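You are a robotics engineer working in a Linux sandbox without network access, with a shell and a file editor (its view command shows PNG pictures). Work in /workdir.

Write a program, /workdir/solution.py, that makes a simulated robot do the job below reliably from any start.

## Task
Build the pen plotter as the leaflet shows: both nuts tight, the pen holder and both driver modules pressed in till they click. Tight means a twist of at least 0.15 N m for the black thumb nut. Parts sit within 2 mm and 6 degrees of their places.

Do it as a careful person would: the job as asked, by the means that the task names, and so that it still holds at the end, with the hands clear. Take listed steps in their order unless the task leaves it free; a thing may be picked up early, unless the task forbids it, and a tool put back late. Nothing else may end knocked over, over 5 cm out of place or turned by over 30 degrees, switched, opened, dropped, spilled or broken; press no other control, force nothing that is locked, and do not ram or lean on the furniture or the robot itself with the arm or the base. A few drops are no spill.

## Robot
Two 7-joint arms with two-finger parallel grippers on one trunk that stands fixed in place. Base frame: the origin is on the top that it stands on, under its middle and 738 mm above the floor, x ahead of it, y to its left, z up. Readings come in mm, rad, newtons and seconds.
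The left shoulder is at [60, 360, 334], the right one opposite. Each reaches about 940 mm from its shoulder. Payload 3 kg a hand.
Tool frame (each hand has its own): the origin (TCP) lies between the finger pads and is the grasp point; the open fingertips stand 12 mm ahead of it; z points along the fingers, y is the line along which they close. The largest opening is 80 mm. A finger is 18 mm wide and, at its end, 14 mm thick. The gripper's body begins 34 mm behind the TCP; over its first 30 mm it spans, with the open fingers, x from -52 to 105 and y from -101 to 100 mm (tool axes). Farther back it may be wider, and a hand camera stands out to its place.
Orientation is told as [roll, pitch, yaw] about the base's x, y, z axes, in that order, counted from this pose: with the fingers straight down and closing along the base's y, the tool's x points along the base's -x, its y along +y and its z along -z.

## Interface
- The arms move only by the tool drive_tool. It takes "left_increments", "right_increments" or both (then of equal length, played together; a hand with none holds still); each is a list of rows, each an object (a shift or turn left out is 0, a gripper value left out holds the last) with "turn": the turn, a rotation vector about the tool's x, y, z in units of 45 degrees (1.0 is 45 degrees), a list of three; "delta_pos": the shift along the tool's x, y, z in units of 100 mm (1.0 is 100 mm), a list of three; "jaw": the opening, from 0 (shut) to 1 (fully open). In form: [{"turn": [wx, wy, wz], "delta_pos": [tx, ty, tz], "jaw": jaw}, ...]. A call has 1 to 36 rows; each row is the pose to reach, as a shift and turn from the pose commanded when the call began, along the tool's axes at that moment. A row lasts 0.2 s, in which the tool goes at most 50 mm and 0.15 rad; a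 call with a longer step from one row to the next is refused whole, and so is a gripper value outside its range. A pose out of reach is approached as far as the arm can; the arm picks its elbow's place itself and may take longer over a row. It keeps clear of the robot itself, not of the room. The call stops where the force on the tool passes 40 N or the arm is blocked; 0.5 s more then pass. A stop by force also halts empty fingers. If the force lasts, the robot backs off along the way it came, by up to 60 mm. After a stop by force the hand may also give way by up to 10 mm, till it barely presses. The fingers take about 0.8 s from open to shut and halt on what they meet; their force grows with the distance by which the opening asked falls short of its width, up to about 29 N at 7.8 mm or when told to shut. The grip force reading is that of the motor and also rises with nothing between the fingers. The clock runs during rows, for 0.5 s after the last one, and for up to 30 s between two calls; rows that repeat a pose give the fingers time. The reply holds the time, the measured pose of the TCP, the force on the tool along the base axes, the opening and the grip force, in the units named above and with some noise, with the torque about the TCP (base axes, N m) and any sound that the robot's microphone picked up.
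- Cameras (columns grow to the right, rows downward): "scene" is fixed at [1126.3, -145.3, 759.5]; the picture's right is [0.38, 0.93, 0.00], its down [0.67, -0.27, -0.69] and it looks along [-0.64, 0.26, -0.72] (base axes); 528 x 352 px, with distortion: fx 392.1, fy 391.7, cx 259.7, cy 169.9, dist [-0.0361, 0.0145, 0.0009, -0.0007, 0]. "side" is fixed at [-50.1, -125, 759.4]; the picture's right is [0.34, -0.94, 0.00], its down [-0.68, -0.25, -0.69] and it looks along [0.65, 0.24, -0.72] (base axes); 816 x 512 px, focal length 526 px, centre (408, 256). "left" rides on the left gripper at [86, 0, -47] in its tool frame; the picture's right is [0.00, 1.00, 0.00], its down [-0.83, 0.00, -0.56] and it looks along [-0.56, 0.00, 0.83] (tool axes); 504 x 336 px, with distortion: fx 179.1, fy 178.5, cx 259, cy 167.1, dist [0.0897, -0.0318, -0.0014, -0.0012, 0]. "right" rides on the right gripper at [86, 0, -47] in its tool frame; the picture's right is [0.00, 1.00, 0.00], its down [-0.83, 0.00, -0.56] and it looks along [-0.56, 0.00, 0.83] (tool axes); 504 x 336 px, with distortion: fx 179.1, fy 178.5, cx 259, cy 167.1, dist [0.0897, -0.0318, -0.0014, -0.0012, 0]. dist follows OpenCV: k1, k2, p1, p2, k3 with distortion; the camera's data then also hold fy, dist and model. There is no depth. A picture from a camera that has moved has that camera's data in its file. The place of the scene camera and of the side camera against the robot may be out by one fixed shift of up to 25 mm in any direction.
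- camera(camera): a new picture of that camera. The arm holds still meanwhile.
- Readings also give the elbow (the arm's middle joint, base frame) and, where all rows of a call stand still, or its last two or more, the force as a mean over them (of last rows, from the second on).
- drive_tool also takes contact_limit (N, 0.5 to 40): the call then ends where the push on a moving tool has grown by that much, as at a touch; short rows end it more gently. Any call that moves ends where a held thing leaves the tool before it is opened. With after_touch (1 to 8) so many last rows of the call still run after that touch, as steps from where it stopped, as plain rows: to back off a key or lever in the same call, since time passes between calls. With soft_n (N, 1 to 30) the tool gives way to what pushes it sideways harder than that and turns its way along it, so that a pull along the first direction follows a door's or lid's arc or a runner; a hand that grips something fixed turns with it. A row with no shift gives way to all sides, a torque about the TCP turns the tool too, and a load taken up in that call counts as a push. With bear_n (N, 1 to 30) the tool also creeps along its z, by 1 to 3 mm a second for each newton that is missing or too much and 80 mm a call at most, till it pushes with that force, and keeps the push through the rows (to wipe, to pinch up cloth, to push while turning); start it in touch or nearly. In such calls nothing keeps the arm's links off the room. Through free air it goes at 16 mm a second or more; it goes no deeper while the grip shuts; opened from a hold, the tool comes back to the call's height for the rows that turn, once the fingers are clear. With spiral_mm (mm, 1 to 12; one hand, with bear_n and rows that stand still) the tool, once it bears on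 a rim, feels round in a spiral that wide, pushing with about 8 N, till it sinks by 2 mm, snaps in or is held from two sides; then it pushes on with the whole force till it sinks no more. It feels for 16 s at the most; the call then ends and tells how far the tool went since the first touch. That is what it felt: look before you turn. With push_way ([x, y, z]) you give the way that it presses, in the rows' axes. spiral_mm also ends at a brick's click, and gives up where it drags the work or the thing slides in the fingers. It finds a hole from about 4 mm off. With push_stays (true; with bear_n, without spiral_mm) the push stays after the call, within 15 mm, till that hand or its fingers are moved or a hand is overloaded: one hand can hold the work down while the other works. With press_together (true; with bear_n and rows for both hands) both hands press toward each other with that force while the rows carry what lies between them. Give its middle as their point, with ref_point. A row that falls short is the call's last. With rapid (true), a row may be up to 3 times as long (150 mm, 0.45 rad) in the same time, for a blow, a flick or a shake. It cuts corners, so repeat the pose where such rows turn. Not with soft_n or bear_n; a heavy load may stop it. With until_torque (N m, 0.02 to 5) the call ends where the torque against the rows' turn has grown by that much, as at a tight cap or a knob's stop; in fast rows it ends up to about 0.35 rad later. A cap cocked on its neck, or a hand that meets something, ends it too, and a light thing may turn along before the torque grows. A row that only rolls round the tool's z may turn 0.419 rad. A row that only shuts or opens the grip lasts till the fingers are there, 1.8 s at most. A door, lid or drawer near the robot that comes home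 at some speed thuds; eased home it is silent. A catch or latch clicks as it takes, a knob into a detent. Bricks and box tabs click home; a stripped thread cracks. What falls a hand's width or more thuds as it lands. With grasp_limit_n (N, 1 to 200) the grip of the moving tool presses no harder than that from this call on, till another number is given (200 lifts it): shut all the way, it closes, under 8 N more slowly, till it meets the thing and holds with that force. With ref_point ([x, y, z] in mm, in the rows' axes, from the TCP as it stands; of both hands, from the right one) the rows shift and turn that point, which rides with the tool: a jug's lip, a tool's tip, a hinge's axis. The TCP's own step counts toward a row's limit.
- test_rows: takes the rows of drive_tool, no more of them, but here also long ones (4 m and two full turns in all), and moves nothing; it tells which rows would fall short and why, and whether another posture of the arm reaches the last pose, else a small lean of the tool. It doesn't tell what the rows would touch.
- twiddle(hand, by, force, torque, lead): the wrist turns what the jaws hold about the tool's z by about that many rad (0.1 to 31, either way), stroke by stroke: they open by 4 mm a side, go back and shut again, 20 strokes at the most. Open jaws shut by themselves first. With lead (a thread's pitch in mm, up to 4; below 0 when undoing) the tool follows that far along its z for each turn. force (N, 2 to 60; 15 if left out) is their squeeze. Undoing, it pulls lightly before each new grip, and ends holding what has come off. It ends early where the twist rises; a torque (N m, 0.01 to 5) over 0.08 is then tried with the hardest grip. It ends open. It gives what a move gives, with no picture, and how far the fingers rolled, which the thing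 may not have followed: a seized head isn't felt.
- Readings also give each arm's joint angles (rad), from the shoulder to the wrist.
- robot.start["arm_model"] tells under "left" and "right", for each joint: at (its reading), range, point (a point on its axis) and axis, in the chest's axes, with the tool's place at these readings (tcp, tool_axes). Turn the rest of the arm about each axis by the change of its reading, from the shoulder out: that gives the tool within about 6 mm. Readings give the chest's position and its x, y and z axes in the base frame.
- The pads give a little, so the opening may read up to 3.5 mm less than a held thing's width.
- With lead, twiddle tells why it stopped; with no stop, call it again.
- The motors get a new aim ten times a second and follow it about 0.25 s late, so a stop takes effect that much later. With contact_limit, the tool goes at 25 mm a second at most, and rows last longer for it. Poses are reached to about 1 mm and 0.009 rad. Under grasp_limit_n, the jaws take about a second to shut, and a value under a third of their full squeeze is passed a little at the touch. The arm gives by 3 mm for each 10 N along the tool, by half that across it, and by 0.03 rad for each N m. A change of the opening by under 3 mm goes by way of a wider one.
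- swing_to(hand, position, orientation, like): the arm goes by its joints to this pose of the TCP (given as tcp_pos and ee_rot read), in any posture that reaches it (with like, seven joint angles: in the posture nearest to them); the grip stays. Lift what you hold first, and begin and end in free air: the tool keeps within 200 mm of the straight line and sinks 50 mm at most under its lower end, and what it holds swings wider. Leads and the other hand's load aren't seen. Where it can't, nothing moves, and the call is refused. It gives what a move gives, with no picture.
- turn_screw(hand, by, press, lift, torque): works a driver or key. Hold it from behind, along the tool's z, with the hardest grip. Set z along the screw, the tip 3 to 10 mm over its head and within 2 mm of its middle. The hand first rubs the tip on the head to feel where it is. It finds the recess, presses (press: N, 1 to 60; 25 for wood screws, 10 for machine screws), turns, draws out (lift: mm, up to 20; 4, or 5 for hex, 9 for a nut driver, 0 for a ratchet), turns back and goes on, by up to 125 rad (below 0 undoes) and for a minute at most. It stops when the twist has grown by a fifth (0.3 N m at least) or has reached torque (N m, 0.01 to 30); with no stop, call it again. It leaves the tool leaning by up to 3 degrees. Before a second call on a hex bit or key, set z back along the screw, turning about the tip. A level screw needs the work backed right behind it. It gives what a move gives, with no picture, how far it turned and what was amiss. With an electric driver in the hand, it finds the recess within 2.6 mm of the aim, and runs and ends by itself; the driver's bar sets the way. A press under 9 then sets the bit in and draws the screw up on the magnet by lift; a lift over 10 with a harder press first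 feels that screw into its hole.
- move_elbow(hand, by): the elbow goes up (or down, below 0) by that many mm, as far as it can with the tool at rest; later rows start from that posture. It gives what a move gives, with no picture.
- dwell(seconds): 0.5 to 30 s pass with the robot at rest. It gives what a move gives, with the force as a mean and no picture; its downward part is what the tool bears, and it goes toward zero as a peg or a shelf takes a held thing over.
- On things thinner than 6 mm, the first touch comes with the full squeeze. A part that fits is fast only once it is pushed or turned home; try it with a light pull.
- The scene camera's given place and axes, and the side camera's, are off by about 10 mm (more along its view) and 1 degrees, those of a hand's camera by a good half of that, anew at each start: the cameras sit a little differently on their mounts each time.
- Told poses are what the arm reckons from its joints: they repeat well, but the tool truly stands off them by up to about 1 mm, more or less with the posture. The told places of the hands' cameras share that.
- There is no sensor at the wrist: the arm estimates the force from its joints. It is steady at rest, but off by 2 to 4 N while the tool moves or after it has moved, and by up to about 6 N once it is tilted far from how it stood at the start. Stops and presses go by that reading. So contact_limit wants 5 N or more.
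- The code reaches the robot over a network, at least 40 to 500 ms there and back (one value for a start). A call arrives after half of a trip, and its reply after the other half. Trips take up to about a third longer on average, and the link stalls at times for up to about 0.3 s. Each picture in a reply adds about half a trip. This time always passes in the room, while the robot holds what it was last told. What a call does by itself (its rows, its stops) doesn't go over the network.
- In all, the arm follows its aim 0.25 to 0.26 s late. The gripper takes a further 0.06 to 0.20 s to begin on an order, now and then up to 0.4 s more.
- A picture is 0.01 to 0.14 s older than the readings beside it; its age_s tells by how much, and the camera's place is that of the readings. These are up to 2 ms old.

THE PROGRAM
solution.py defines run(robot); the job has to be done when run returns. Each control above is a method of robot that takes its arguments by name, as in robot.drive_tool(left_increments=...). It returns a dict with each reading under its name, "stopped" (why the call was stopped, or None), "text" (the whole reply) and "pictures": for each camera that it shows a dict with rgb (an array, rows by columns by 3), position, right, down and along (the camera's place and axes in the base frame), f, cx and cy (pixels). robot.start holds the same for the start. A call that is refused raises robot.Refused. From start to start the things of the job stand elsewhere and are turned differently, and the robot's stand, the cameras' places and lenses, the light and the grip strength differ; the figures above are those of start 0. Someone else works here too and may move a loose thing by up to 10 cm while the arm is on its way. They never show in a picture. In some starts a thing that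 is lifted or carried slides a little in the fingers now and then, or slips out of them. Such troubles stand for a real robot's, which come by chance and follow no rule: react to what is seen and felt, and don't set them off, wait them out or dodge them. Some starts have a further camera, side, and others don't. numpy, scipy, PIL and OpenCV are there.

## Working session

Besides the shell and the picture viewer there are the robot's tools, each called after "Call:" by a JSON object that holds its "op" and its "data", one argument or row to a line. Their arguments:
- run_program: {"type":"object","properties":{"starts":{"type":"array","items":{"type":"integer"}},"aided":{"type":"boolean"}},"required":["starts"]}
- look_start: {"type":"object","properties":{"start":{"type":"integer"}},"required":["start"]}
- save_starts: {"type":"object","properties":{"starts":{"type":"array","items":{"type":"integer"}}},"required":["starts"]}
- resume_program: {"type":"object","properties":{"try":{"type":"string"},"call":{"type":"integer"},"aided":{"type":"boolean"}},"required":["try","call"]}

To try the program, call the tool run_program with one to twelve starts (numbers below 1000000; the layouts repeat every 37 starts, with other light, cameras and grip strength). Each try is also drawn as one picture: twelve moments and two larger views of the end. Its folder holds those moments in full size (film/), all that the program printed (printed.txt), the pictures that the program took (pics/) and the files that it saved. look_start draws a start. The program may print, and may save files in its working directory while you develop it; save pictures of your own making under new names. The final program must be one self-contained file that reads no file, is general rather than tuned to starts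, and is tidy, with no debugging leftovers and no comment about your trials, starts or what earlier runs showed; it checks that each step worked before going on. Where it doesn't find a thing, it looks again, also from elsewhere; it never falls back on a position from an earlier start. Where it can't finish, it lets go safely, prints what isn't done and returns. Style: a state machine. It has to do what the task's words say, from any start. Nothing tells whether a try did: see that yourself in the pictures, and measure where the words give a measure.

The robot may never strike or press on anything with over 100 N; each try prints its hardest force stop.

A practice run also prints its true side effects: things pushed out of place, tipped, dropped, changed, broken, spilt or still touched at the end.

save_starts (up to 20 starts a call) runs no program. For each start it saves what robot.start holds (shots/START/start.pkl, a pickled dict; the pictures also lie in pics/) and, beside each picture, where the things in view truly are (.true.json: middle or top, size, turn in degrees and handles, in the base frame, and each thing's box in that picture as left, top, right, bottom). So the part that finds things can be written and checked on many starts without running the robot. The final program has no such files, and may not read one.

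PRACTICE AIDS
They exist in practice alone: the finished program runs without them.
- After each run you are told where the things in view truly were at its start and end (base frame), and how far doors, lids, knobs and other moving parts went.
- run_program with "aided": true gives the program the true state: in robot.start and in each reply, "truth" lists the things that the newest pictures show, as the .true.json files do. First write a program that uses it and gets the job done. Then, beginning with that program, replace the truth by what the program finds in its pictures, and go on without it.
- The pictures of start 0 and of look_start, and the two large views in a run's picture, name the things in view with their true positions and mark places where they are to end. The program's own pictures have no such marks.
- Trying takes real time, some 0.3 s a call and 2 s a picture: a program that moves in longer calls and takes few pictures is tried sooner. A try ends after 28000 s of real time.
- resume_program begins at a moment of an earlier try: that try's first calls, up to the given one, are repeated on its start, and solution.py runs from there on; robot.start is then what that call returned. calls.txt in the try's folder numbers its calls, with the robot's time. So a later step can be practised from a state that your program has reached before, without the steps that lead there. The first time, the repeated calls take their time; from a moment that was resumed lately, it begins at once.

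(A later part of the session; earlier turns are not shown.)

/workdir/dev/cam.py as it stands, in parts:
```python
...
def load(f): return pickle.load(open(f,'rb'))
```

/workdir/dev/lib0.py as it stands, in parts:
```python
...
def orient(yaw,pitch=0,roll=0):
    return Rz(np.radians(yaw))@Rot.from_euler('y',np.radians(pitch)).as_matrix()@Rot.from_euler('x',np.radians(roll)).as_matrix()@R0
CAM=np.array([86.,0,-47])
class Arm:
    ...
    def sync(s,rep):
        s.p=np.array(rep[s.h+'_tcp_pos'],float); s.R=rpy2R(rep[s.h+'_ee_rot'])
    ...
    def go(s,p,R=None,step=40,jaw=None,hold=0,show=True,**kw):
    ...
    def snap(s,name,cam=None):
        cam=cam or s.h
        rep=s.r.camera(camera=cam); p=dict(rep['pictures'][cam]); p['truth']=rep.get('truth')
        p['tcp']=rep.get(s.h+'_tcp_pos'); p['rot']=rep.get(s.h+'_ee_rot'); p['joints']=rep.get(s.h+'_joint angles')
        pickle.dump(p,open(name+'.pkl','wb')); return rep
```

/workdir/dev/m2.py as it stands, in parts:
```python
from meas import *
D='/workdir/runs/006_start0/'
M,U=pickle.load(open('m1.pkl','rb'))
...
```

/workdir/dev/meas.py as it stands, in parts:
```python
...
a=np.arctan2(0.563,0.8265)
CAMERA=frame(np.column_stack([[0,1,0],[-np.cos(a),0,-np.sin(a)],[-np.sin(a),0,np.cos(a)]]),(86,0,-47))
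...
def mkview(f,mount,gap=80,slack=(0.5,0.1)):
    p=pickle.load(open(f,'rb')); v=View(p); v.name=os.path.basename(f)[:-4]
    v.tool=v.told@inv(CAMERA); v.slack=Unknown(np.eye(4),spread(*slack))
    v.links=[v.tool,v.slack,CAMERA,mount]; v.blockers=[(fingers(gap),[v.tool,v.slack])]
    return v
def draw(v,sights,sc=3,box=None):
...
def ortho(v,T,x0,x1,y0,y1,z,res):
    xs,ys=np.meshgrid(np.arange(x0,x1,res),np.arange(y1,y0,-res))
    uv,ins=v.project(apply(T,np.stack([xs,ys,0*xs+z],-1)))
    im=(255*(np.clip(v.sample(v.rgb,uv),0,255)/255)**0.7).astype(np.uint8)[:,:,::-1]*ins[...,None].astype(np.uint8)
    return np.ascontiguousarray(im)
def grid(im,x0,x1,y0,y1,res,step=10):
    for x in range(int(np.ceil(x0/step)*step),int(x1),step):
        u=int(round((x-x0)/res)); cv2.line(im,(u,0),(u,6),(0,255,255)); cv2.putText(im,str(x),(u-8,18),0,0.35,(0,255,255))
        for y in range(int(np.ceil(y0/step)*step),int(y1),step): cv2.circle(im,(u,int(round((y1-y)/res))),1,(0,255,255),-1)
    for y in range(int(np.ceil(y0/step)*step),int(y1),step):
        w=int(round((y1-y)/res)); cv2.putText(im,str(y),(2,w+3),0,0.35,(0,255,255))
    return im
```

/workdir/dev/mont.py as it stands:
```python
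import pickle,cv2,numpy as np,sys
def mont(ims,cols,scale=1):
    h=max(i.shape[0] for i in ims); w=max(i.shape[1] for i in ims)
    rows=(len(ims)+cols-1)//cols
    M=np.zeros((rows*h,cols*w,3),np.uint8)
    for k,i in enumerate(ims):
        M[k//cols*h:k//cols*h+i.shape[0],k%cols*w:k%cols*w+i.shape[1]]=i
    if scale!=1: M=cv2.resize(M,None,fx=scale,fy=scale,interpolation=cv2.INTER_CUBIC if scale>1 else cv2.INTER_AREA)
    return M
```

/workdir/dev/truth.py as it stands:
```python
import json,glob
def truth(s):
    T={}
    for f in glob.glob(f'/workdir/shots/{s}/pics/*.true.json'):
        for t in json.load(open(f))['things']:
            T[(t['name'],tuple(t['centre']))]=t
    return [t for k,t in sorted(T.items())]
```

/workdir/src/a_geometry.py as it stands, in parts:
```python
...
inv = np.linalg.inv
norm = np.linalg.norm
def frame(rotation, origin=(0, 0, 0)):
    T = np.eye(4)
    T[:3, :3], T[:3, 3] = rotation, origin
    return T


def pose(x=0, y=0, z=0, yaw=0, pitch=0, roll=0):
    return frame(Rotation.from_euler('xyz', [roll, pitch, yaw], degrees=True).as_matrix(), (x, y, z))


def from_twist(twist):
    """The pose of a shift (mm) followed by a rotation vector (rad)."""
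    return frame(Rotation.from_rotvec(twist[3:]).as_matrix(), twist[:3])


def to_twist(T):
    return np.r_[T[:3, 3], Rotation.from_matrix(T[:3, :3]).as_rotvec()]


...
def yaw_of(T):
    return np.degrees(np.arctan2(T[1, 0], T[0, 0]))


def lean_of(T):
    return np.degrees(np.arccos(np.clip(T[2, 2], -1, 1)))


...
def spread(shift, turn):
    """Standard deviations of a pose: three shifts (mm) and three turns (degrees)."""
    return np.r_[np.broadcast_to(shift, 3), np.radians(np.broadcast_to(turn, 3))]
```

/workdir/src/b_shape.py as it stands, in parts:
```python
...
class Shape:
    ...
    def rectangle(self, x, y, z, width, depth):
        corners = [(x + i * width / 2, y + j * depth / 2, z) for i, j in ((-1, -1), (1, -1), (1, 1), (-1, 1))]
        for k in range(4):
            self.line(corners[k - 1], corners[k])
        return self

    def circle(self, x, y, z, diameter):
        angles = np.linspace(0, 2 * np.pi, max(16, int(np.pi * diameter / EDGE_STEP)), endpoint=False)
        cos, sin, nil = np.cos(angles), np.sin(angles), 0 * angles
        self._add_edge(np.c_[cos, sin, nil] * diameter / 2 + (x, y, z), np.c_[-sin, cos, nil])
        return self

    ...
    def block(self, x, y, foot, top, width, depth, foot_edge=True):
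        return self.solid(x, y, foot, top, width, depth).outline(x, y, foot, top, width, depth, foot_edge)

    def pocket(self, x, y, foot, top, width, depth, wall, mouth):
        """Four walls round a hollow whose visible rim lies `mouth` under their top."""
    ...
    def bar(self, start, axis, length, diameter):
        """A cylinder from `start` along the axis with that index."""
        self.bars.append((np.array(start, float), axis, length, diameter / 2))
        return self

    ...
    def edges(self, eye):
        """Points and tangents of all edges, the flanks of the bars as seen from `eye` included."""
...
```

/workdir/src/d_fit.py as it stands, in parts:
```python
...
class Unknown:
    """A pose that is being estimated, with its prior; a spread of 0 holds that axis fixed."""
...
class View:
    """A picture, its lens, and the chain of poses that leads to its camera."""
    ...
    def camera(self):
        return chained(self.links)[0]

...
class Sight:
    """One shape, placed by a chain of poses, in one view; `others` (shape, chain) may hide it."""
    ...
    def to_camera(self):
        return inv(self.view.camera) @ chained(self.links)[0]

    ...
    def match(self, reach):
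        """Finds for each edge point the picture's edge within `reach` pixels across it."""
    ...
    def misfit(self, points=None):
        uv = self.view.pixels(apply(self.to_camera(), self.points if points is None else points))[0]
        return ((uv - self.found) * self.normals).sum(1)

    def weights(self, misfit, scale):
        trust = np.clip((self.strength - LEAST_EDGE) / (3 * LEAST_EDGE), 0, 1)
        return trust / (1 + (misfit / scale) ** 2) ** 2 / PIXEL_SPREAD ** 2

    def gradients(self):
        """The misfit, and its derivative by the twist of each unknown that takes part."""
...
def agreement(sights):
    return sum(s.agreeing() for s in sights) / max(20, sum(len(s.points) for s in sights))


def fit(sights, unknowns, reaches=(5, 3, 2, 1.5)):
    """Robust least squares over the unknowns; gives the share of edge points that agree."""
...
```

View /workdir/v/a.png

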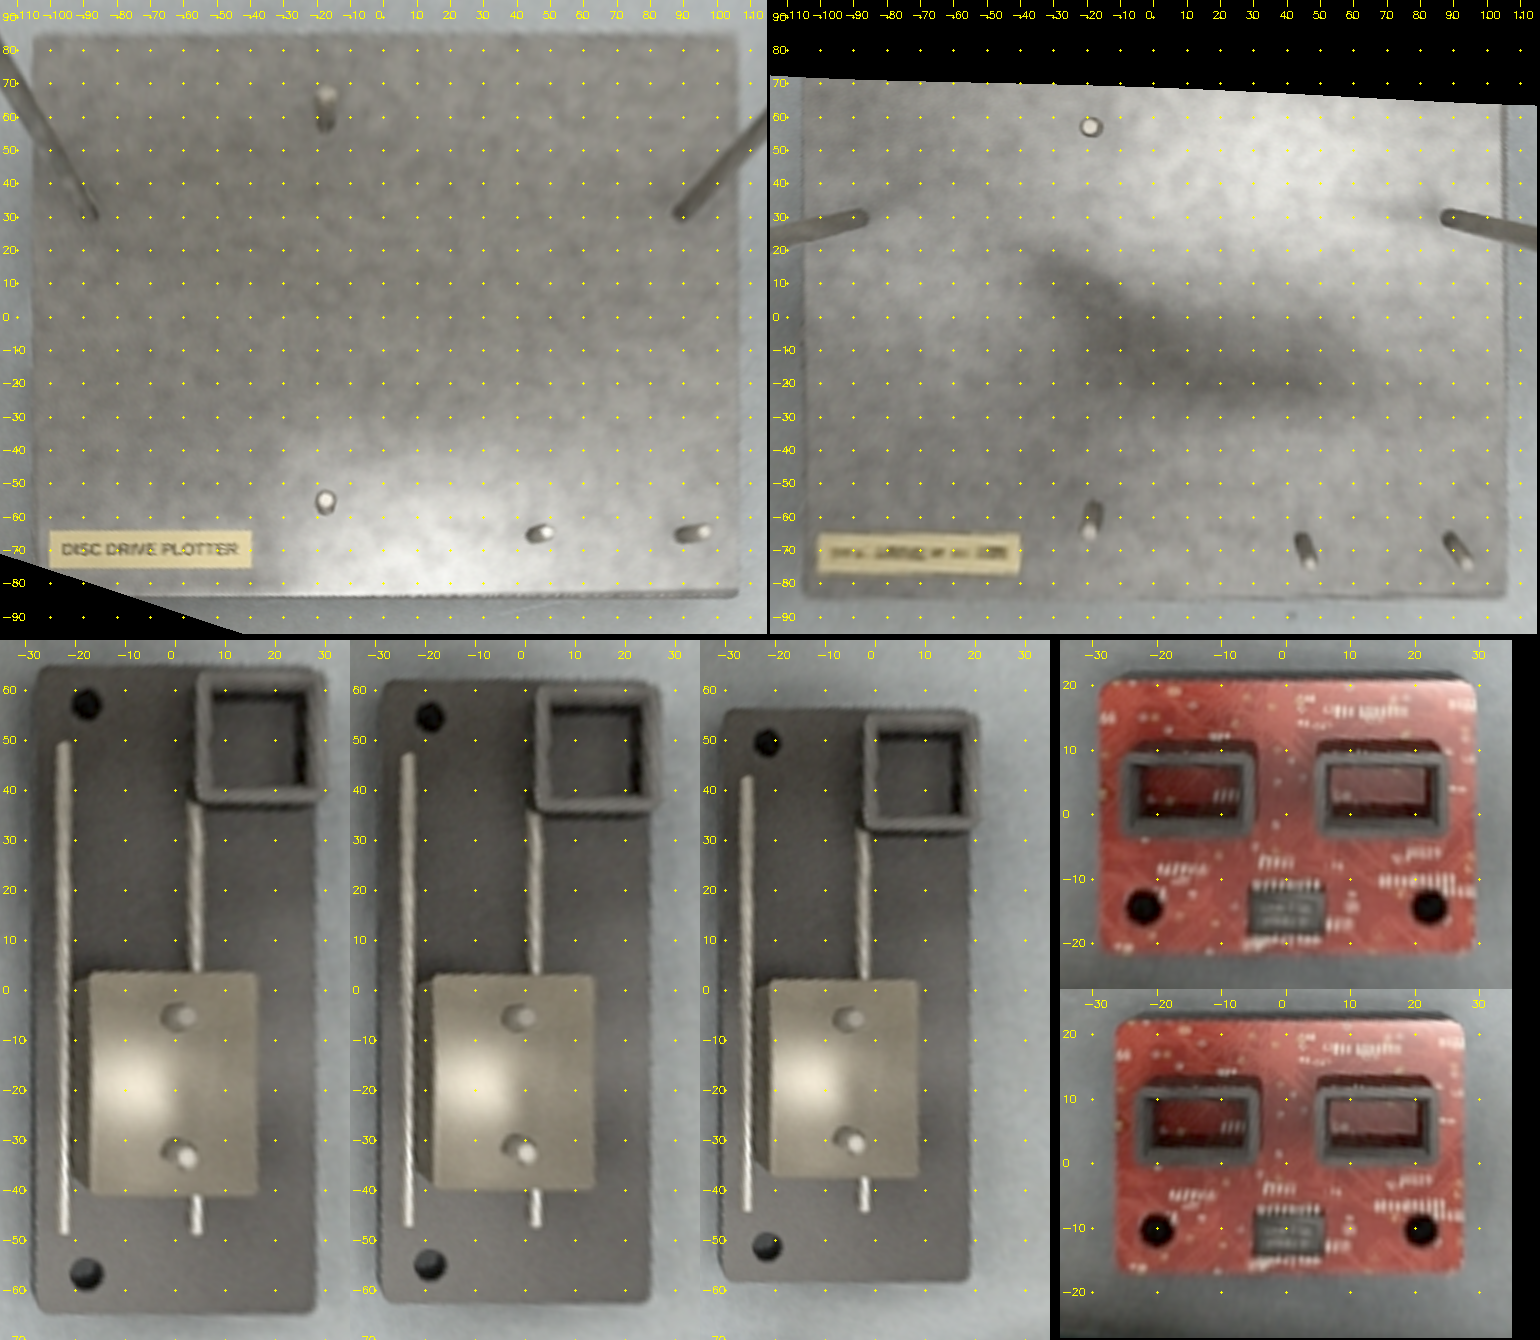

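View /workdir/v/b.png

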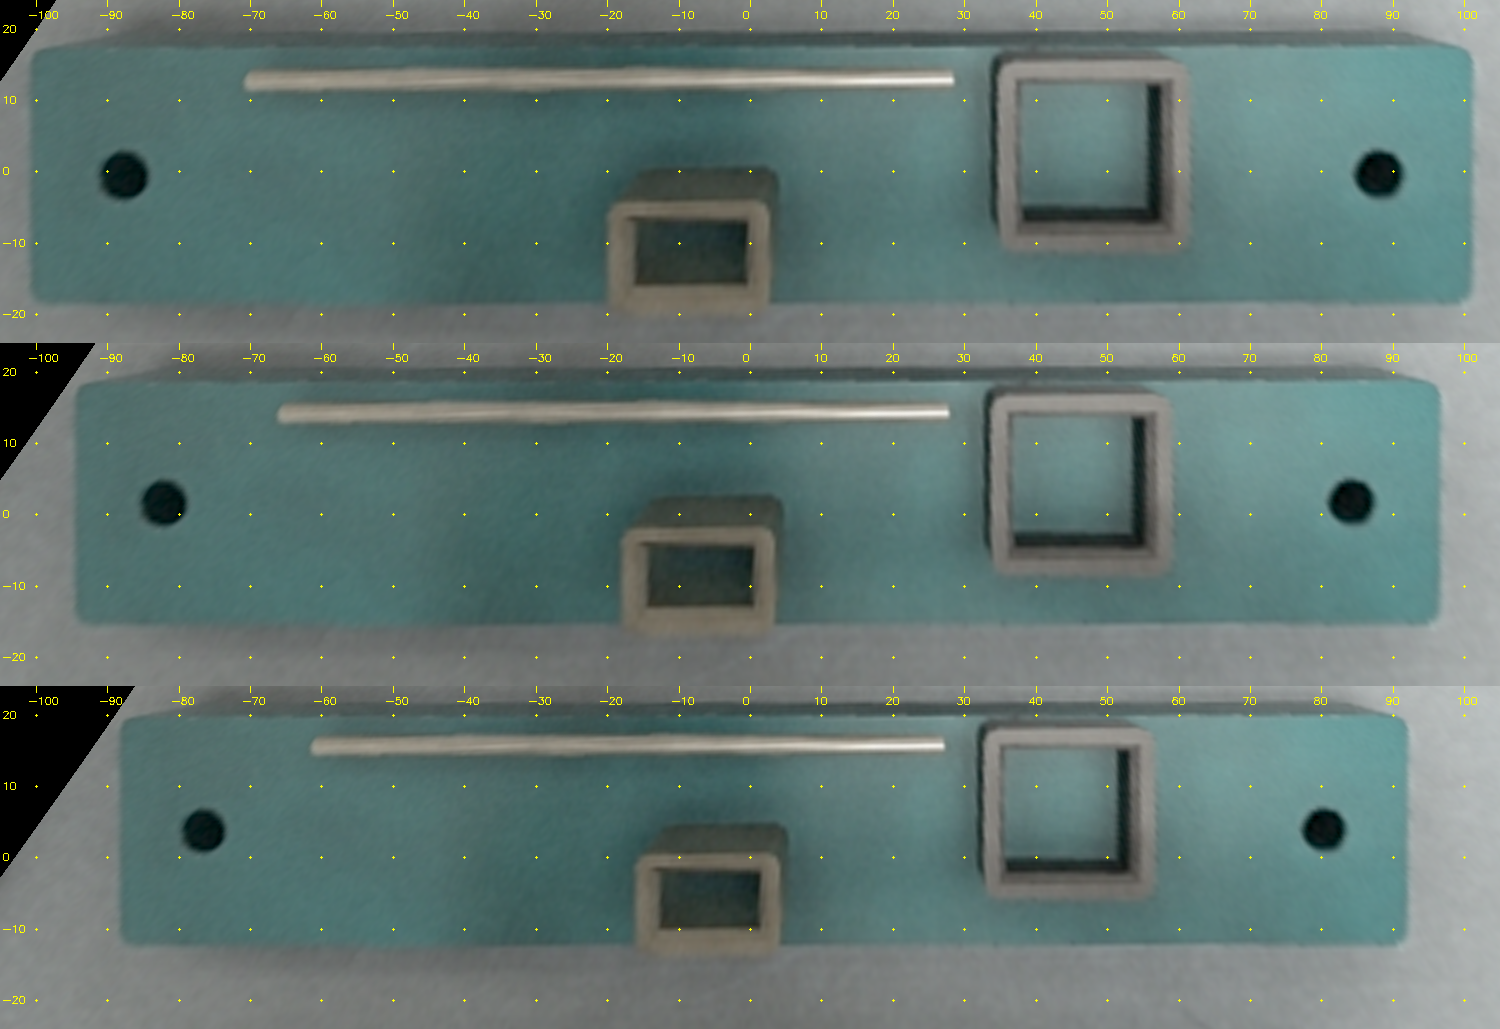

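```bash
cd /workdir/dev; cat > m3.py <<'E'
from meas import *
from types import SimpleNamespace as NS
def base(p):
    s=Shape().block(0,0,p.foot,0,p.w,p.d).rectangle(p.lx,p.ly,0,p.lw,p.ld)
    for x,y in ((p.p1x,p.p1y),(p.p2x,p.p2y),(p.p3x,p.p3y),(p.p4x,p.p4y)): s.bar((x,y,0),2,6,p.pd)
    for x,y in ((p.s1x,p.s1y),(p.s2x,p.s2y)): s.bar((x,y,0),2,80,p.sd)
    return s
def sled(p):
    s=Shape().block(0,0,0,p.h,p.w,p.d).circle(p.h1x,p.h1y,p.h,p.hd).circle(p.h2x,p.h2y,p.h,p.hd)
    s.pocket(p.px,p.py,p.h,p.pt,p.pw,p.pw,p.wall,p.mouth).block(p.cx,p.cy,p.h,p.ct,p.cw,p.cd,False)
    s.bar((p.r1x,-48,p.rz),1,96,p.rd).bar((p.r2x,-48,p.rz),1,84,p.rd)
    s.bar((p.q1x,p.q1y,p.ct),2,4,p.qd).bar((p.q2x,p.q2y,p.ct),2,4,p.qd)
    return s
def gantry(p):
    s=Shape().block(0,0,0,p.h,p.w,p.d).circle(p.h1x,p.h1y,p.h,p.hd).circle(p.h2x,p.h2y,p.h,p.hd)
    s.pocket(p.px,p.py,p.h,p.pt,p.pw,p.pw,p.wall,p.mouth).pocket(p.sx,p.sy,p.h,p.st,p.sw,p.sd,p.swall,p.smouth)
    s.bar((-69,p.ry,p.rz),0,97,p.rd)
    return s
def ctrl(p):
    s=Shape().block(0,0,0,p.h,p.w,p.d).circle(p.h1x,p.h1y,p.h,p.hd).circle(p.h2x,p.h2y,p.h,p.hd)
    s.pocket(p.s1x,p.sy,p.h,p.st,p.sw,p.sd,p.wall,p.mouth).pocket(p.s2x,p.sy,p.h,p.st,p.sw,p.sd,p.wall,p.mouth)
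    return s
def holder(p): return Shape().block(0,0,p.foot,24,p.w,p.d).circle(p.hx,p.hy,24,p.hd)
def bed(p): return Shape().block(0,0,0,p.h,p.w,p.d).rectangle(0,p.cy,p.h,p.cw,p.cd).rectangle(0,-p.cy,p.h,p.cw,p.cd)
def motor(p): return Shape().block(0,0,0,p.h,p.w,p.d).rectangle(p.lx,p.ly,p.h,p.lw,p.ld).bar((p.sx,-58,p.sz),1,49,p.sd)
def nut(p): return Shape().bar((0,0,p.foot),2,p.h-p.foot,p.d).circle(0,0,p.h,p.d).circle(0,0,p.foot,p.d).circle(0,0,p.h,p.hd)
def spacer(p): return Shape().bar((0,0,0),2,p.h,p.d).circle(0,0,p.h,p.d).circle(0,0,0,p.d).circle(0,0,p.h,p.hd)
def module(p): return Shape().block(0,0,p.b0,p.b1,p.w,p.d).block(0,0,p.b1,p.h,p.fw,p.fd,False)
def pen(p): return Shape().bar((0,0,p.n),2,p.c-p.n,p.d).bar((0,0,p.c),2,p.h-p.c,p.D).circle(0,0,p.c,p.D)
def rack(p): return Shape().block(0,0,0,p.h,p.w,p.d).block(p.sx,p.sy,p.h,p.st,p.sw,p.sw)
B=dict(base=(base,dict(foot=-12,w=212,d=170,lx=-70,ly=-70.5,lw=60,ld=11.5,p1x=-18,p1y=57,p2x=-18,p2y=-57,p3x=44,p3y=-66,p4x=88,p4y=-66,pd=5.5,s1x=-88,s1y=30,s2x=88,s2y=30,sd=5)),
sled=(sled,dict(h=8,w=56,d=130,h1x=-18,h1y=57,h2x=-18,h2y=-57,hd=6.3,px=15,py=50,pt=13,pw=25,wall=3,mouth=1,cx=-4,cy=-18,ct=22,cw=31,cd=40,r1x=-23,r2x=3,rz=9.5,rd=3,q1x=-4,q1y=-6,q2x=-4,q2y=-30,qd=5)),
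gantry=(gantry,dict(h=10,w=202,d=36,h1x=-88,h1y=0,h2x=88,h2y=0,hd=6.4,px=46,py=5,pt=15,pw=25,wall=3,mouth=1,sx=-6,sy=-6,st=20,sw=20,sd=14,swall=3,smouth=1,ry=13.5,rz=11.5,rd=3)),
ctrl=(ctrl,dict(h=9,w=58,d=42,h1x=-22,h1y=-14,h2x=22,h2y=-14,hd=5.6,s1x=-14,s2x=14,sy=6,st=15,sw=20,sd=12,wall=2,mouth=1)),
holder=(holder,dict(foot=10,w=22,d=60,hx=0,hy=-18,hd=11)),
bed=(bed,dict(h=9,w=58,d=58,cy=25,cw=22,cd=5)),
motor=(motor,dict(h=18,w=18,d=18,lx=0,ly=2,lw=11,ld=9,sx=0,sz=11,sd=3)),
nut=(nut,dict(foot=4,h=15,d=24,hd=6)),
spacer=(spacer,dict(h=64,d=20,hd=6.5)),
module=(module,dict(b0=8,b1=11,w=20,d=15,h=21,fw=13,fd=13)),
pen=(pen,dict(n=35,c=60,d=10,h=92,D=15)),
rack=(rack,dict(h=14,w=100,d=150,sx=28,sy=30,st=40,sw=26)))
def joint(sights,unknowns,P,reaches,free=None):
    keys=[(k,n) for k in P for n in P[k] if free is None or k in free]
    for reach in reaches:
        shapes={k:B[k][0](NS(**P[k])) for k in P}
        pert={(k,n):B[k][0](NS(**{**P[k],n:P[k][n]+1e-4})) for k,n in keys}
        slot={id(u):slice(6*i,6*i+6) for i,u in enumerate(unknowns)}
        dev=np.r_[np.concatenate([u.deviations for u in unknowns]),np.full(len(keys),1.5)]; n0=6*len(unknowns)
        H=np.eye(len(dev)); b=np.r_[np.concatenate([to_twist(inv(u.T)@u.prior) for u in unknowns]),[B[k][1][n]-P[k][n] for k,n in keys]]/dev
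        for s in sights:
            s.shape=shapes[s.kind]; s.match(reach)
            if not len(s.points): continue
            m,der=s.gradients(); J=np.zeros((len(m),len(dev)))
            for u,d in der:
                if id(u) in slot: J[:,slot[id(u)]]+=d
            eye=inv(s.to_camera())[:3,3]; N=len(s.shape.edges(eye)[0])
            for i,(k,n) in enumerate(keys):
                if k==s.kind:
                    q=pert[k,n].edges(eye)[0]
                    if len(q)==N: J[:,n0+i]=(s.misfit(q[s.chosen])-m)/1e-4
            J*=dev; W=J.T*s.weights(m,0.5*reach); H+=W@J; b-=W@m
        step=np.linalg.solve(H,b)*dev
        for u in unknowns: u.T=u.T@from_twist(step[slot[id(u)]])
        for i,(k,n) in enumerate(keys): P[k][n]+=step[n0+i]
    err=np.sqrt(np.diag(inv(H)))*dev
    for k in P: print(k,round(agreement([s for s in sights if s.kind==k]),2),' '.join('%s=%.2f%s'%(n,P[k][n],'?' if err[n0+i]>0.25 else '') for i,(kk,n) in enumerate(keys) if kk==k))
if __name__=='__main__':
    D='/workdir/runs/006_start0/'
    M,U0=pickle.load(open('m1.pkl','rb'))
    mount=Unknown(np.eye(4),spread(6,0.7),M)
    views=[mkview(f,mount) for f in sorted(glob.glob(D+'*.pkl'))]
    P={k:dict(B[k][1]) for k in B}
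    def at(k,z): T=U0[k].copy(); T[2,3]=z; return T
    things=[('base',at('base',16.5),2),('sled',at('sled',2),0),('gantry',at('gantry',2),0),('ctrl',at('ctrl',2),0),('holder',at('holder',8),0),('bed',pose(386,114,2,4),0),
     ('motor',pose(304,60,2,18)@pose(0,24.5),0),('motor',pose(231,35,2,-16)@pose(0,24.5),0),('nut',pose(779,43,2),0),('nut',pose(859,98,2),0),('spacer',pose(320,139,2),0),('spacer',pose(267,217,2),0),
     ('module',pose(727,205,11,4),0),('module',pose(775,208,11,4),0),('pen',pose(772,300,8),0),('rack',pose(746,269,2,4),0)]
    Us=[Unknown(T,spread([1,1,dz],[1,1,0] if k=='pen' else [0,0,0 if k in('nut','spacer') else 1])) for k,T,dz in things]
    shapes=[B[k][0](NS(**P[k])) for k,_,_ in things]
    sights=[]
    for v in views:
        for (k,T,_),u,sh in zip(things,Us,shapes):
            if k=='bed' and not v.name.startswith(('sled','base','motor')): continue
            if norm(v.told[:3,3]-T[:3,3])<(260 if k in('base','rack','pen','spacer','nut') else 190):
                s=Sight(v,sh,[u],[(s2,[u2]) for s2,u2 in zip(shapes,Us) if u2 is not u and norm(u2.T[:3,3]-T[:3,3])<150]); s.kind=k; sights.append(s)
    unk=[mount]+Us+[v.slack for v in views]
    fit(sights,unk,(3,2))
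    joint(sights,unk,P,(4,4,3,3,2,2,2,1.5,1.5,1.5))
    print(to_twist(mount.T)*[1,1,1,57.3,57.3,57.3])
    for (k,_,_),u in zip(things,Us): print(k,u.T[:3,3],round(yaw_of(u.T),2),round(lean_of(u.T),2))
    S=np.array([to_twist(v.slack.T)*[1,1,1,57.3,57.3,57.3] for v in views]); print(S.std(0),np.abs(S).max(0))
    V={v.name:v for v in views}
    ims=[draw(V['rack2'],sights,4,(170,70,340,200)),draw(V['rack0'],sights,4,(170,70,340,200)),draw(V['holder1'],sights,3,(140,90,366,263)),draw(V['motor1'],sights,3,(140,50,366,223))]
    cv2.imwrite('/workdir/v/a.png',mont(ims,2))
    pickle.dump((mount.T,P,[(k,u.T) for (k,_,_),u in zip(things,Us)],{v.name:v.slack.T for v in views}),open('m3.pkl','wb'))
E
time python3 m3.py
```

```text
base 0.9 foot=-10.74 w=211.92 d=169.71 lx=-71.03 ly=-70.89 lw=60.40 ld=11.19 p1x=-17.69 p1y=56.68 p2x=-18.14 p2y=-56.82 p3x=43.85 p3y=-66.46 p4x=87.88 p4y=-66.36 pd=5.18 s1x=-88.32 s1y=29.97 s2x=88.78 s2y=29.69 sd=5.75
sled 0.93 h=7.40 w=56.06 d=130.11 h1x=-17.89 h1y=57.09 h2x=-18.06 h2y=-56.93 hd=6.60 px=14.23 py=48.88 pt=14.53? pw=22.60 wall=1.67 mouth=3.11? cx=-6.03 cy=-17.86 ct=21.32 cw=29.87 cd=39.91 r1x=-23.01 r2x=3.00? rz=9.48? rd=1.35? q1x=-5.64? q1y=-6.63 q2x=-5.63? q2y=-29.19 qd=4.02
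gantry 0.96 h=9.83 w=201.49? d=35.98 h1x=-87.71 h1y=-0.02 h2x=87.61 h2y=0.03 hd=6.69 px=45.72 py=4.96 pt=15.82 pw=24.94 wall=2.95 mouth=1.45 sx=-6.13 sy=-5.95 st=19.86 sw=20.06 sd=14.07 swall=2.87 smouth=1.07 ry=13.94 rz=12.04? rd=0.75
ctrl 0.96 h=8.74 w=57.86 d=41.92 h1x=-21.97 h1y=-13.96 h2x=21.97 h2y=-13.95 hd=5.96 s1x=-13.96 s2x=13.96 sy=6.05 st=15.68 sw=19.18 sd=12.24 wall=2.31 mouth=1.24
holder 0.93 foot=10.14 w=21.98 d=59.98 hx=-0.28 hy=-18.93 hd=10.49
bed 0.98 h=8.88 w=58.17 d=58.13 cy=25.90 cw=22.14? cd=4.08
motor 0.87 h=17.30 w=16.65 d=16.67 lx=0.05 ly=2.03 lw=10.11 ld=8.21 sx=0.08 sz=9.92? sd=2.82
nut 0.89 foot=5.30 h=14.23 d=24.23 hd=6.23
spacer 0.89 h=63.66 d=19.63 hd=6.37
module 0.93 b0=9.30? b1=10.15? w=20.36 d=15.42 h=20.93 fw=11.35 fd=13.71
pen 0.97 n=35.00? c=62.85 d=9.50 h=92.00? D=14.62
rack 0.79 h=16.02 w=99.74 d=155.05 sx=27.94 sy=29.00 st=39.83 sw=26.01
[-0.78  4.   -8.45  0.05 -0.    0.17]
base [553.65 217.93  16.36] 2.16 0.0
sled [356.77 237.28   2.  ] -10.65 0.0
gantry [553.01  13.09   2.  ] -1.27 0.0
ctrl [578.49  74.     2.  ] 6.36 0.0
holder [720.23 298.6    8.  ] 3.98 0.0
bed [385.47 113.44   2.  ] 3.76 0.0
motor [296.24  83.19   2.  ] 18.14 0.0
motor [237.75  58.72   2.  ] -16.53 0.0
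nut [779.35  43.12   2.  ] 0.0 0.0
nut [858.78  97.63   2.  ] 0.0 0.0
spacer [320.49 138.35   2.  ] 0.0 0.0
spacer [267.46 217.01   2.  ] -0.0 0.0
module [726.66 205.06  11.  ] 3.82 0.0
module [774.45 208.29  11.  ] 3.79 0.0
pen [771.97 300.09   8.  ] 0.0 0.26
rack [746.27 269.41   2.  ] 3.93 0.0
[0.3  0.34 0.5  0.06 0.06 0.05] [0.85 1.05 2.29 0.23 0.17 0.18]
real	0m14.138s
user	0m26.403s
sys	0m0.547s
```

View /workdir/v/a.png

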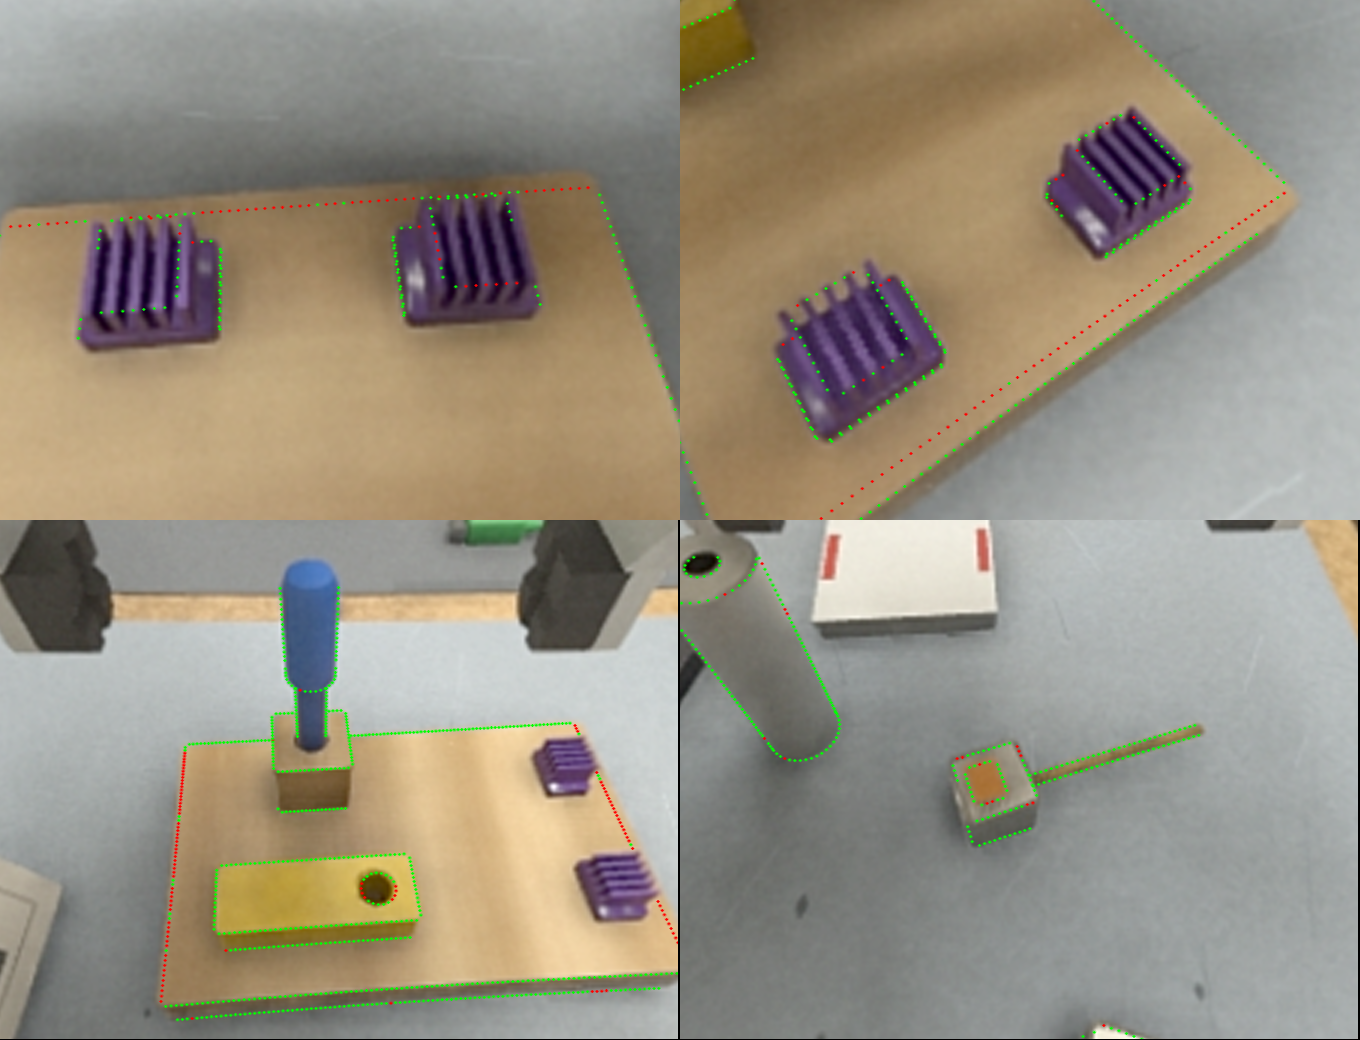

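```bash
cd /workdir; cat dev/lib0.py > solution.py; cat >> solution.py <<'E'
def run(robot):
    L=Arm(robot,'left'); Rr=Arm(robot,'right')
    R=orient(90,-50)
    Rr.go([500,-250,330],orient(60,-20))
    Rr.go(np.array([500,-170,330])-R@CAM,R,hold=2)
    L.go([500,200,330],orient(0),jaw=80)
    k=0
    def shot(n):
        rep=Rr.snap(n); d=pickle.load(open(n+'.pkl','rb'))
        rep=robot.camera(camera='left'); d['other']=rep['pictures']['left']; d['gap']=rep['left_finger_gap']; pickle.dump(d,open(n+'.pkl','wb'))
    for yaw,y,jaw in [(0,90,80),(-90,50,80),(-90,50,20),(-90,50,0),(-180,90,40)]:
        L.go([500,130,300],orient(yaw),jaw=jaw)
        L.go([500,y,300],orient(yaw),jaw=jaw,hold=4); shot('hand%d'%k); k+=1
    L.go([500,200,300],orient(-90))
    L.go([500,200,300],orient(60))
    rep=robot.swing_to(hand='left',position=[500,200,300],orientation=[0,0,np.radians(90)],like=[0.7,0.2,-0.5,2.3,0.3,0.7,1.7]); print(rep['text']); L.sync(rep)
    L.go([500,90,300],orient(90),hold=3); shot('hand%d'%k); k+=1
    L.go([500,200,300],orient(90))
    rep=robot.swing_to(hand='left',position=[500,200,300],orientation=[0,0,np.radians(-90)],like=[0.35,0,0,2.3,0.,0.8,-1.2]); print(rep['text']); L.sync(rep)
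    L.go([500,60,330],orient(-90,-70),hold=3,jaw=60); shot('hand%d'%k); k+=1
E
```

```text
(no output)
```

Call:
{"op": "run_program", "data": {
  "starts": [0]
}}

```text
start 0: the program crashed; ended at 12 s after 7 calls; force stops 0; side effects: none; picture: runs/007_start0/film.png
truly, at the start (base frame, mm): plotter base middle [554.0, 218.0, 51.0], turned 2.0 degrees; bed sled middle [357.0, 238.0, 16.0], turned -11.0 degrees; paper bed middle [385.0, 28.0, 7.0], turned 5.0 degrees; plotter gantry middle [553.0, 13.0, 12.0], turned -1.0 degrees; sled motor middle [304.0, 60.0, 11.0], turned 18.0 degrees; spacer tube middle [320.0, 139.0, 34.0], turned 12.0 degrees; sled motor middle [231.0, 35.0, 11.0], turned -16.0 degrees; spacer tube middle [267.0, 217.0, 34.0], turned -31.0 degrees; controller board middle [579.0, 74.0, 10.0], turned 6.0 degrees; plotter pen middle [772.0, 300.0, 56.0], turned 4.0 degrees; black thumb nut middle [779.0, 43.0, 10.0], turned 22.0 degrees; black thumb nut middle [859.0, 98.0, 10.0], turned -8.0 degrees; driver module middle [727.0, 205.0, 22.0], turned 4.0 degrees; driver module middle [775.0, 208.0, 22.0], turned 4.0 degrees; pen holder middle [720.0, 299.0, 20.0], turned 4.0 degrees; pen plotter leaflet middle [526.0, 487.0, 135.0], turned -1.0 degrees
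truly, at the end (base frame, mm): plotter base middle [554.0, 218.0, 51.0], turned 2.0 degrees; bed sled middle [357.0, 238.0, 16.0], turned -11.0 degrees; paper bed middle [385.0, 28.0, 7.0], turned 5.0 degrees; plotter gantry middle [553.0, 13.0, 12.0], turned -1.0 degrees; sled motor middle [304.0, 60.0, 11.0], turned 18.0 degrees; spacer tube middle [320.0, 139.0, 34.0], turned 12.0 degrees; sled motor middle [231.0, 35.0, 11.0], turned -16.0 degrees; spacer tube middle [267.0, 217.0, 34.0], turned -31.0 degrees; controller board middle [579.0, 74.0, 10.0], turned 6.0 degrees; plotter pen middle [772.0, 300.0, 56.0], turned 4.0 degrees; black thumb nut middle [779.0, 43.0, 10.0], turned 22.0 degrees; black thumb nut middle [859.0, 98.0, 10.0], turned -8.0 degrees; driver module middle [727.0, 205.0, 22.0], turned 4.0 degrees; driver module middle [775.0, 208.0, 22.0], turned 4.0 degrees; pen holder middle [720.0, 299.0, 20.0], turned 4.0 degrees; plotter parts rack middle [746.0, 269.0, 22.0], turned 4.0 degrees
right go [ 500 -250  330] -> [499.6, -250.1, 329.6] [0.0, -0.349, 1.051] F [0.6, -0.4, -1.7] gap 80.0 None t 2.5 [0.497, -0.405, -0.311, 2.557, 0.206, 0.749, -0.99] [26.0, -406.9, 655.1]
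right go [500.  -78.7 365.7] -> [500.2, -78.8, 366.0] [0.002, -0.874, 1.569] F [-0.2, 1.4, -1.2] gap 80.0 None t 5.0 [0.96, -0.25, -0.548, 2.375, 0.96, 0.84, -1.787] [89.0, -393.1, 657.8]
left go [500 200 330] -> [499.5, 199.7, 329.9] [0.004, 0.0, 0.0] F [-0.1, 0.0, 0.3] gap 80.0 None t 7.2 [0.028, -0.246, 0.307, 2.335, 0.082, 1.044, 0.286] [59.1, 335.2, 660.0]
left go [500 130 300] -> [500.1, 129.5, 299.3] [0.002, 0.0, -0.002] F [0.5, 0.1, -0.4] gap 80.0 None t 8.6 [0.077, -0.122, 0.396, 2.29, 0.056, 0.967, 0.438] [94.1, 325.0, 656.9]
left go [500  90 300] -> [499.2, 89.9, 299.6] [0.0, 0.0, 0.0] F [-0.7, -0.9, 0.8] gap 80.0 None t 10.4 [0.108, -0.066, 0.438, 2.227, 0.033, 0.974, 0.525] [109.9, 319.1, 654.0]
Traceback (most recent call last):
  File "solution.py", line 51, in run
    L.go([500,y,300],orient(yaw),jaw=jaw,hold=4); shot('hand%d'%k); k+=1
                                                  ~~~~^^^^^^^^^^^^
  File "solution.py", line 48, in shot
    rep=robot.camera(camera='left'); d['other']=rep['pictures']['left']; d['gap']=rep['left_finger_gap']; pickle.dump(d,open(n+'.pkl','wb'))
                                                                                  ~~~^^^^^^^^^^^^^^^^^^^
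KeyError: 'left_finger_gap'
```

```bash
cd /workdir; sed -i "s/d\['gap'\]=rep\['left_finger_gap'\]/d['gap']=L.last['left_finger_gap']/" solution.py
```

```text
(no output)
```

Call:
{"op": "run_program", "data": {
  "starts": [0]
}}

```text
start 0: the program ran to its end; ended at 58 s after 34 calls; force stops 0; side effects: none; picture: runs/008_start0/film.png
truly, at the start (base frame, mm): plotter base middle [554.0, 218.0, 51.0], turned 2.0 degrees; bed sled middle [357.0, 238.0, 16.0], turned -11.0 degrees; paper bed middle [385.0, 28.0, 7.0], turned 5.0 degrees; plotter gantry middle [553.0, 13.0, 12.0], turned -1.0 degrees; sled motor middle [304.0, 60.0, 11.0], turned 18.0 degrees; spacer tube middle [320.0, 139.0, 34.0], turned 12.0 degrees; sled motor middle [231.0, 35.0, 11.0], turned -16.0 degrees; spacer tube middle [267.0, 217.0, 34.0], turned -31.0 degrees; controller board middle [579.0, 74.0, 10.0], turned 6.0 degrees; plotter pen middle [772.0, 300.0, 56.0], turned 4.0 degrees; black thumb nut middle [779.0, 43.0, 10.0], turned 22.0 degrees; black thumb nut middle [859.0, 98.0, 10.0], turned -8.0 degrees; driver module middle [727.0, 205.0, 22.0], turned 4.0 degrees; driver module middle [775.0, 208.0, 22.0], turned 4.0 degrees; pen holder middle [720.0, 299.0, 20.0], turned 4.0 degrees; pen plotter leaflet middle [526.0, 487.0, 135.0], turned -1.0 degrees
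truly, at the end (base frame, mm): plotter base middle [554.0, 218.0, 51.0], turned 2.0 degrees; bed sled middle [357.0, 238.0, 16.0], turned -11.0 degrees; paper bed middle [385.0, 28.0, 7.0], turned 5.0 degrees; plotter gantry middle [553.0, 13.0, 12.0], turned -1.0 degrees; sled motor middle [304.0, 60.0, 11.0], turned 18.0 degrees; spacer tube middle [320.0, 139.0, 34.0], turned 12.0 degrees; sled motor middle [231.0, 35.0, 11.0], turned -16.0 degrees; spacer tube middle [267.0, 217.0, 34.0], turned -31.0 degrees; controller board middle [579.0, 74.0, 10.0], turned 6.0 degrees; plotter pen middle [772.0, 300.0, 56.0], turned 4.0 degrees; black thumb nut middle [779.0, 43.0, 10.0], turned 22.0 degrees; black thumb nut middle [859.0, 98.0, 10.0], turned -8.0 degrees; driver module middle [727.0, 205.0, 22.0], turned 4.0 degrees; driver module middle [775.0, 208.0, 22.0], turned 4.0 degrees; pen holder middle [720.0, 299.0, 20.0], turned 4.0 degrees
29.8, 657.0]
left go [500  90 300] -> [499.5, 90.5, 300.4] [0.001, 0.0, 3.142] F [-2.0, -1.3, 0.8] gap 40.0 None t 32.1 [0.246, -0.063, 0.298, 2.227, 0.026, 0.976, -2.611] [111.1, 321.9, 654.0]
left go [500 200 300] -> [499.4, 200.4, 299.7] [0.0, -0.004, -1.569] F [1.9, 0.6, -0.6] gap 40.0 None t 36.5 [0.079, -0.208, 0.262, 2.384, 0.07, 0.958, -1.274] [71.0, 338.0, 660.0]
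left go [500 200 300] -> [499.8, 200.2, 299.9] [0.002, 0.0, 1.049] F [0.3, -0.6, -1.0] gap 40.0 None t 41.6 [-0.229, -0.234, 0.56, 2.379, 0.148, 0.97, 1.283] [65.0, 316.0, 658.0]
time: 43.8
left_tcp_pos: [500.1, 199.6, 299.8]
left_ee_rot: [-0.003, -0.002, 1.567]
left_ft_force: [-0.2, -0.4, -1.1]
left_wrist_torque: [-0.1, 0.14, -0.11]
left_finger_gap: 40.0
left_grasp_force: 0.1
left_joint angles: [0.452, -0.201, -0.099, 2.384, -0.026, 0.955, 1.937]
left_elbow: [78.9, 360.0, 660.0]
right_tcp_pos: [500.1, -79.1, 365.5]
right_ee_rot: [0.004, -0.878, 1.567]
right_ft_force: [0.9, -0.8, 0.0]
right_wrist_torque: [0.16, 0.25, 0.02]
right_finger_gap: 80.0
right_grasp_force: 0.0
right_joint angles: [0.96, -0.25, -0.55, 2.377, 0.965, 0.841, -1.792]
right_elbow: [90.0, -393.1, 657.8]
chest position: [-0.0, -0.1, 334.0]
chest axes: [[1.0, 0.0, 0.0], [0.0, 1.0, 0.0], [0.0, 0.0, 1.0]]
left go [500  90 300] -> [500.0, 90.6, 300.0] [0.002, 0.005, 1.573] F [0.0, -0.4, -0.4] gap 40.0 None t 46.2 [-0.206, -0.08, 0.744, 2.225, 0.072, 0.976, 2.068] [106.1, 312.9, 654.1]
left go [500 200 300] -> [499.6, 201.0, 300.1] [0.002, 0.007, 1.572] F [1.1, -1.2, -0.5] gap 40.0 None t 48.8 [-0.257, -0.241, 0.583, 2.381, 0.168, 0.97, 1.791] [63.1, 313.8, 657.0]
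time: 53.9
left_tcp_pos: [499.7, 200.0, 300.1]
left_ee_rot: [0.0, 0.0, -1.571]
left_ft_force: [-0.2, -0.7, -0.1]
left_wrist_torque: [0.12, 0.04, -0.06]
left_finger_gap: 40.0
left_grasp_force: 0.2
left_joint angles: [0.304, -0.199, 0.044, 2.381, 0.01, 0.96, -1.23]
left_elbow: [75.9, 350.9, 660.1]
right_tcp_pos: [500.1, -79.0, 365.5]
right_ee_rot: [0.004, -0.878, 1.567]
right_ft_force: [1.3, -0.3, -0.3]
right_wrist_torque: [0.06, 0.21, 0.14]
right_finger_gap: 80.0
right_grasp_force: 0.2
right_joint angles: [0.96, -0.25, -0.55, 2.377, 0.965, 0.841, -1.792]
right_elbow: [90.0, -393.1, 657.8]
chest position: [-0.0, -0.1, 334.0]
chest axes: [[1.0, 0.0, 0.0], [0.0, 1.0, 0.0], [0.0, 0.0, 1.0]]
left go [500  60 330] -> [500.2, 60.2, 330.2] [-0.001, -1.22, -1.567] F [-0.5, 1.0, 5.8] gap 60.0 None t 57.3 [0.511, -0.086, -0.183, 2.409, 1.51, 1.086, -2.251] [113.8, 347.0, 656.1]
```

```bash
cd /workdir/dev; cat > m4.py <<'E'
from meas import *
D='/workdir/runs/008_start0/'
def plane(k,axes,off,b,res):
    p=pickle.load(open(D+'hand%d.pkl'%k,'rb')); v=View(p); T=View(p['other']).told@inv(CAMERA)
    F=T@frame(np.array(axes,float).T)
    return grid(ortho(v,F,*b,off,res),*b,res,20)
ims=[plane(1,[(1,0,0),(0,0,-1),(0,1,0)],0,(-130,150,-30,250),.5),plane(5,[(1,0,0),(0,0,-1),(0,1,0)],0,(-130,150,-30,250),.5),
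plane(0,[(0,1,0),(0,0,-1),(-1,0,0)],0,(-140,140,-30,250),.5)]
ims+=[plane(k,[(1,0,0),(0,0,-1),(0,1,0)],0,(-130,150,-30,250),.5) for k in (0,4)]
ims+=[plane(6,[(1,0,0),(0,1,0),(0,0,1)],-34,(-130,150,-140,140),.5)]
ims[0],ims[1],ims[2]=plane(1,[(0,1,0),(0,0,-1),(-1,0,0)],0,(-140,140,-30,250),.5),plane(5,[(0,1,0),(0,0,-1),(-1,0,0)],0,(-140,140,-30,250),.5),plane(2,[(0,1,0),(0,0,-1),(-1,0,0)],0,(-56,56,-22,90),.2)
cv2.imwrite('/workdir/v/a.png',mont(ims,3))
E
python3 m4.py
```

```text
(no output)
```

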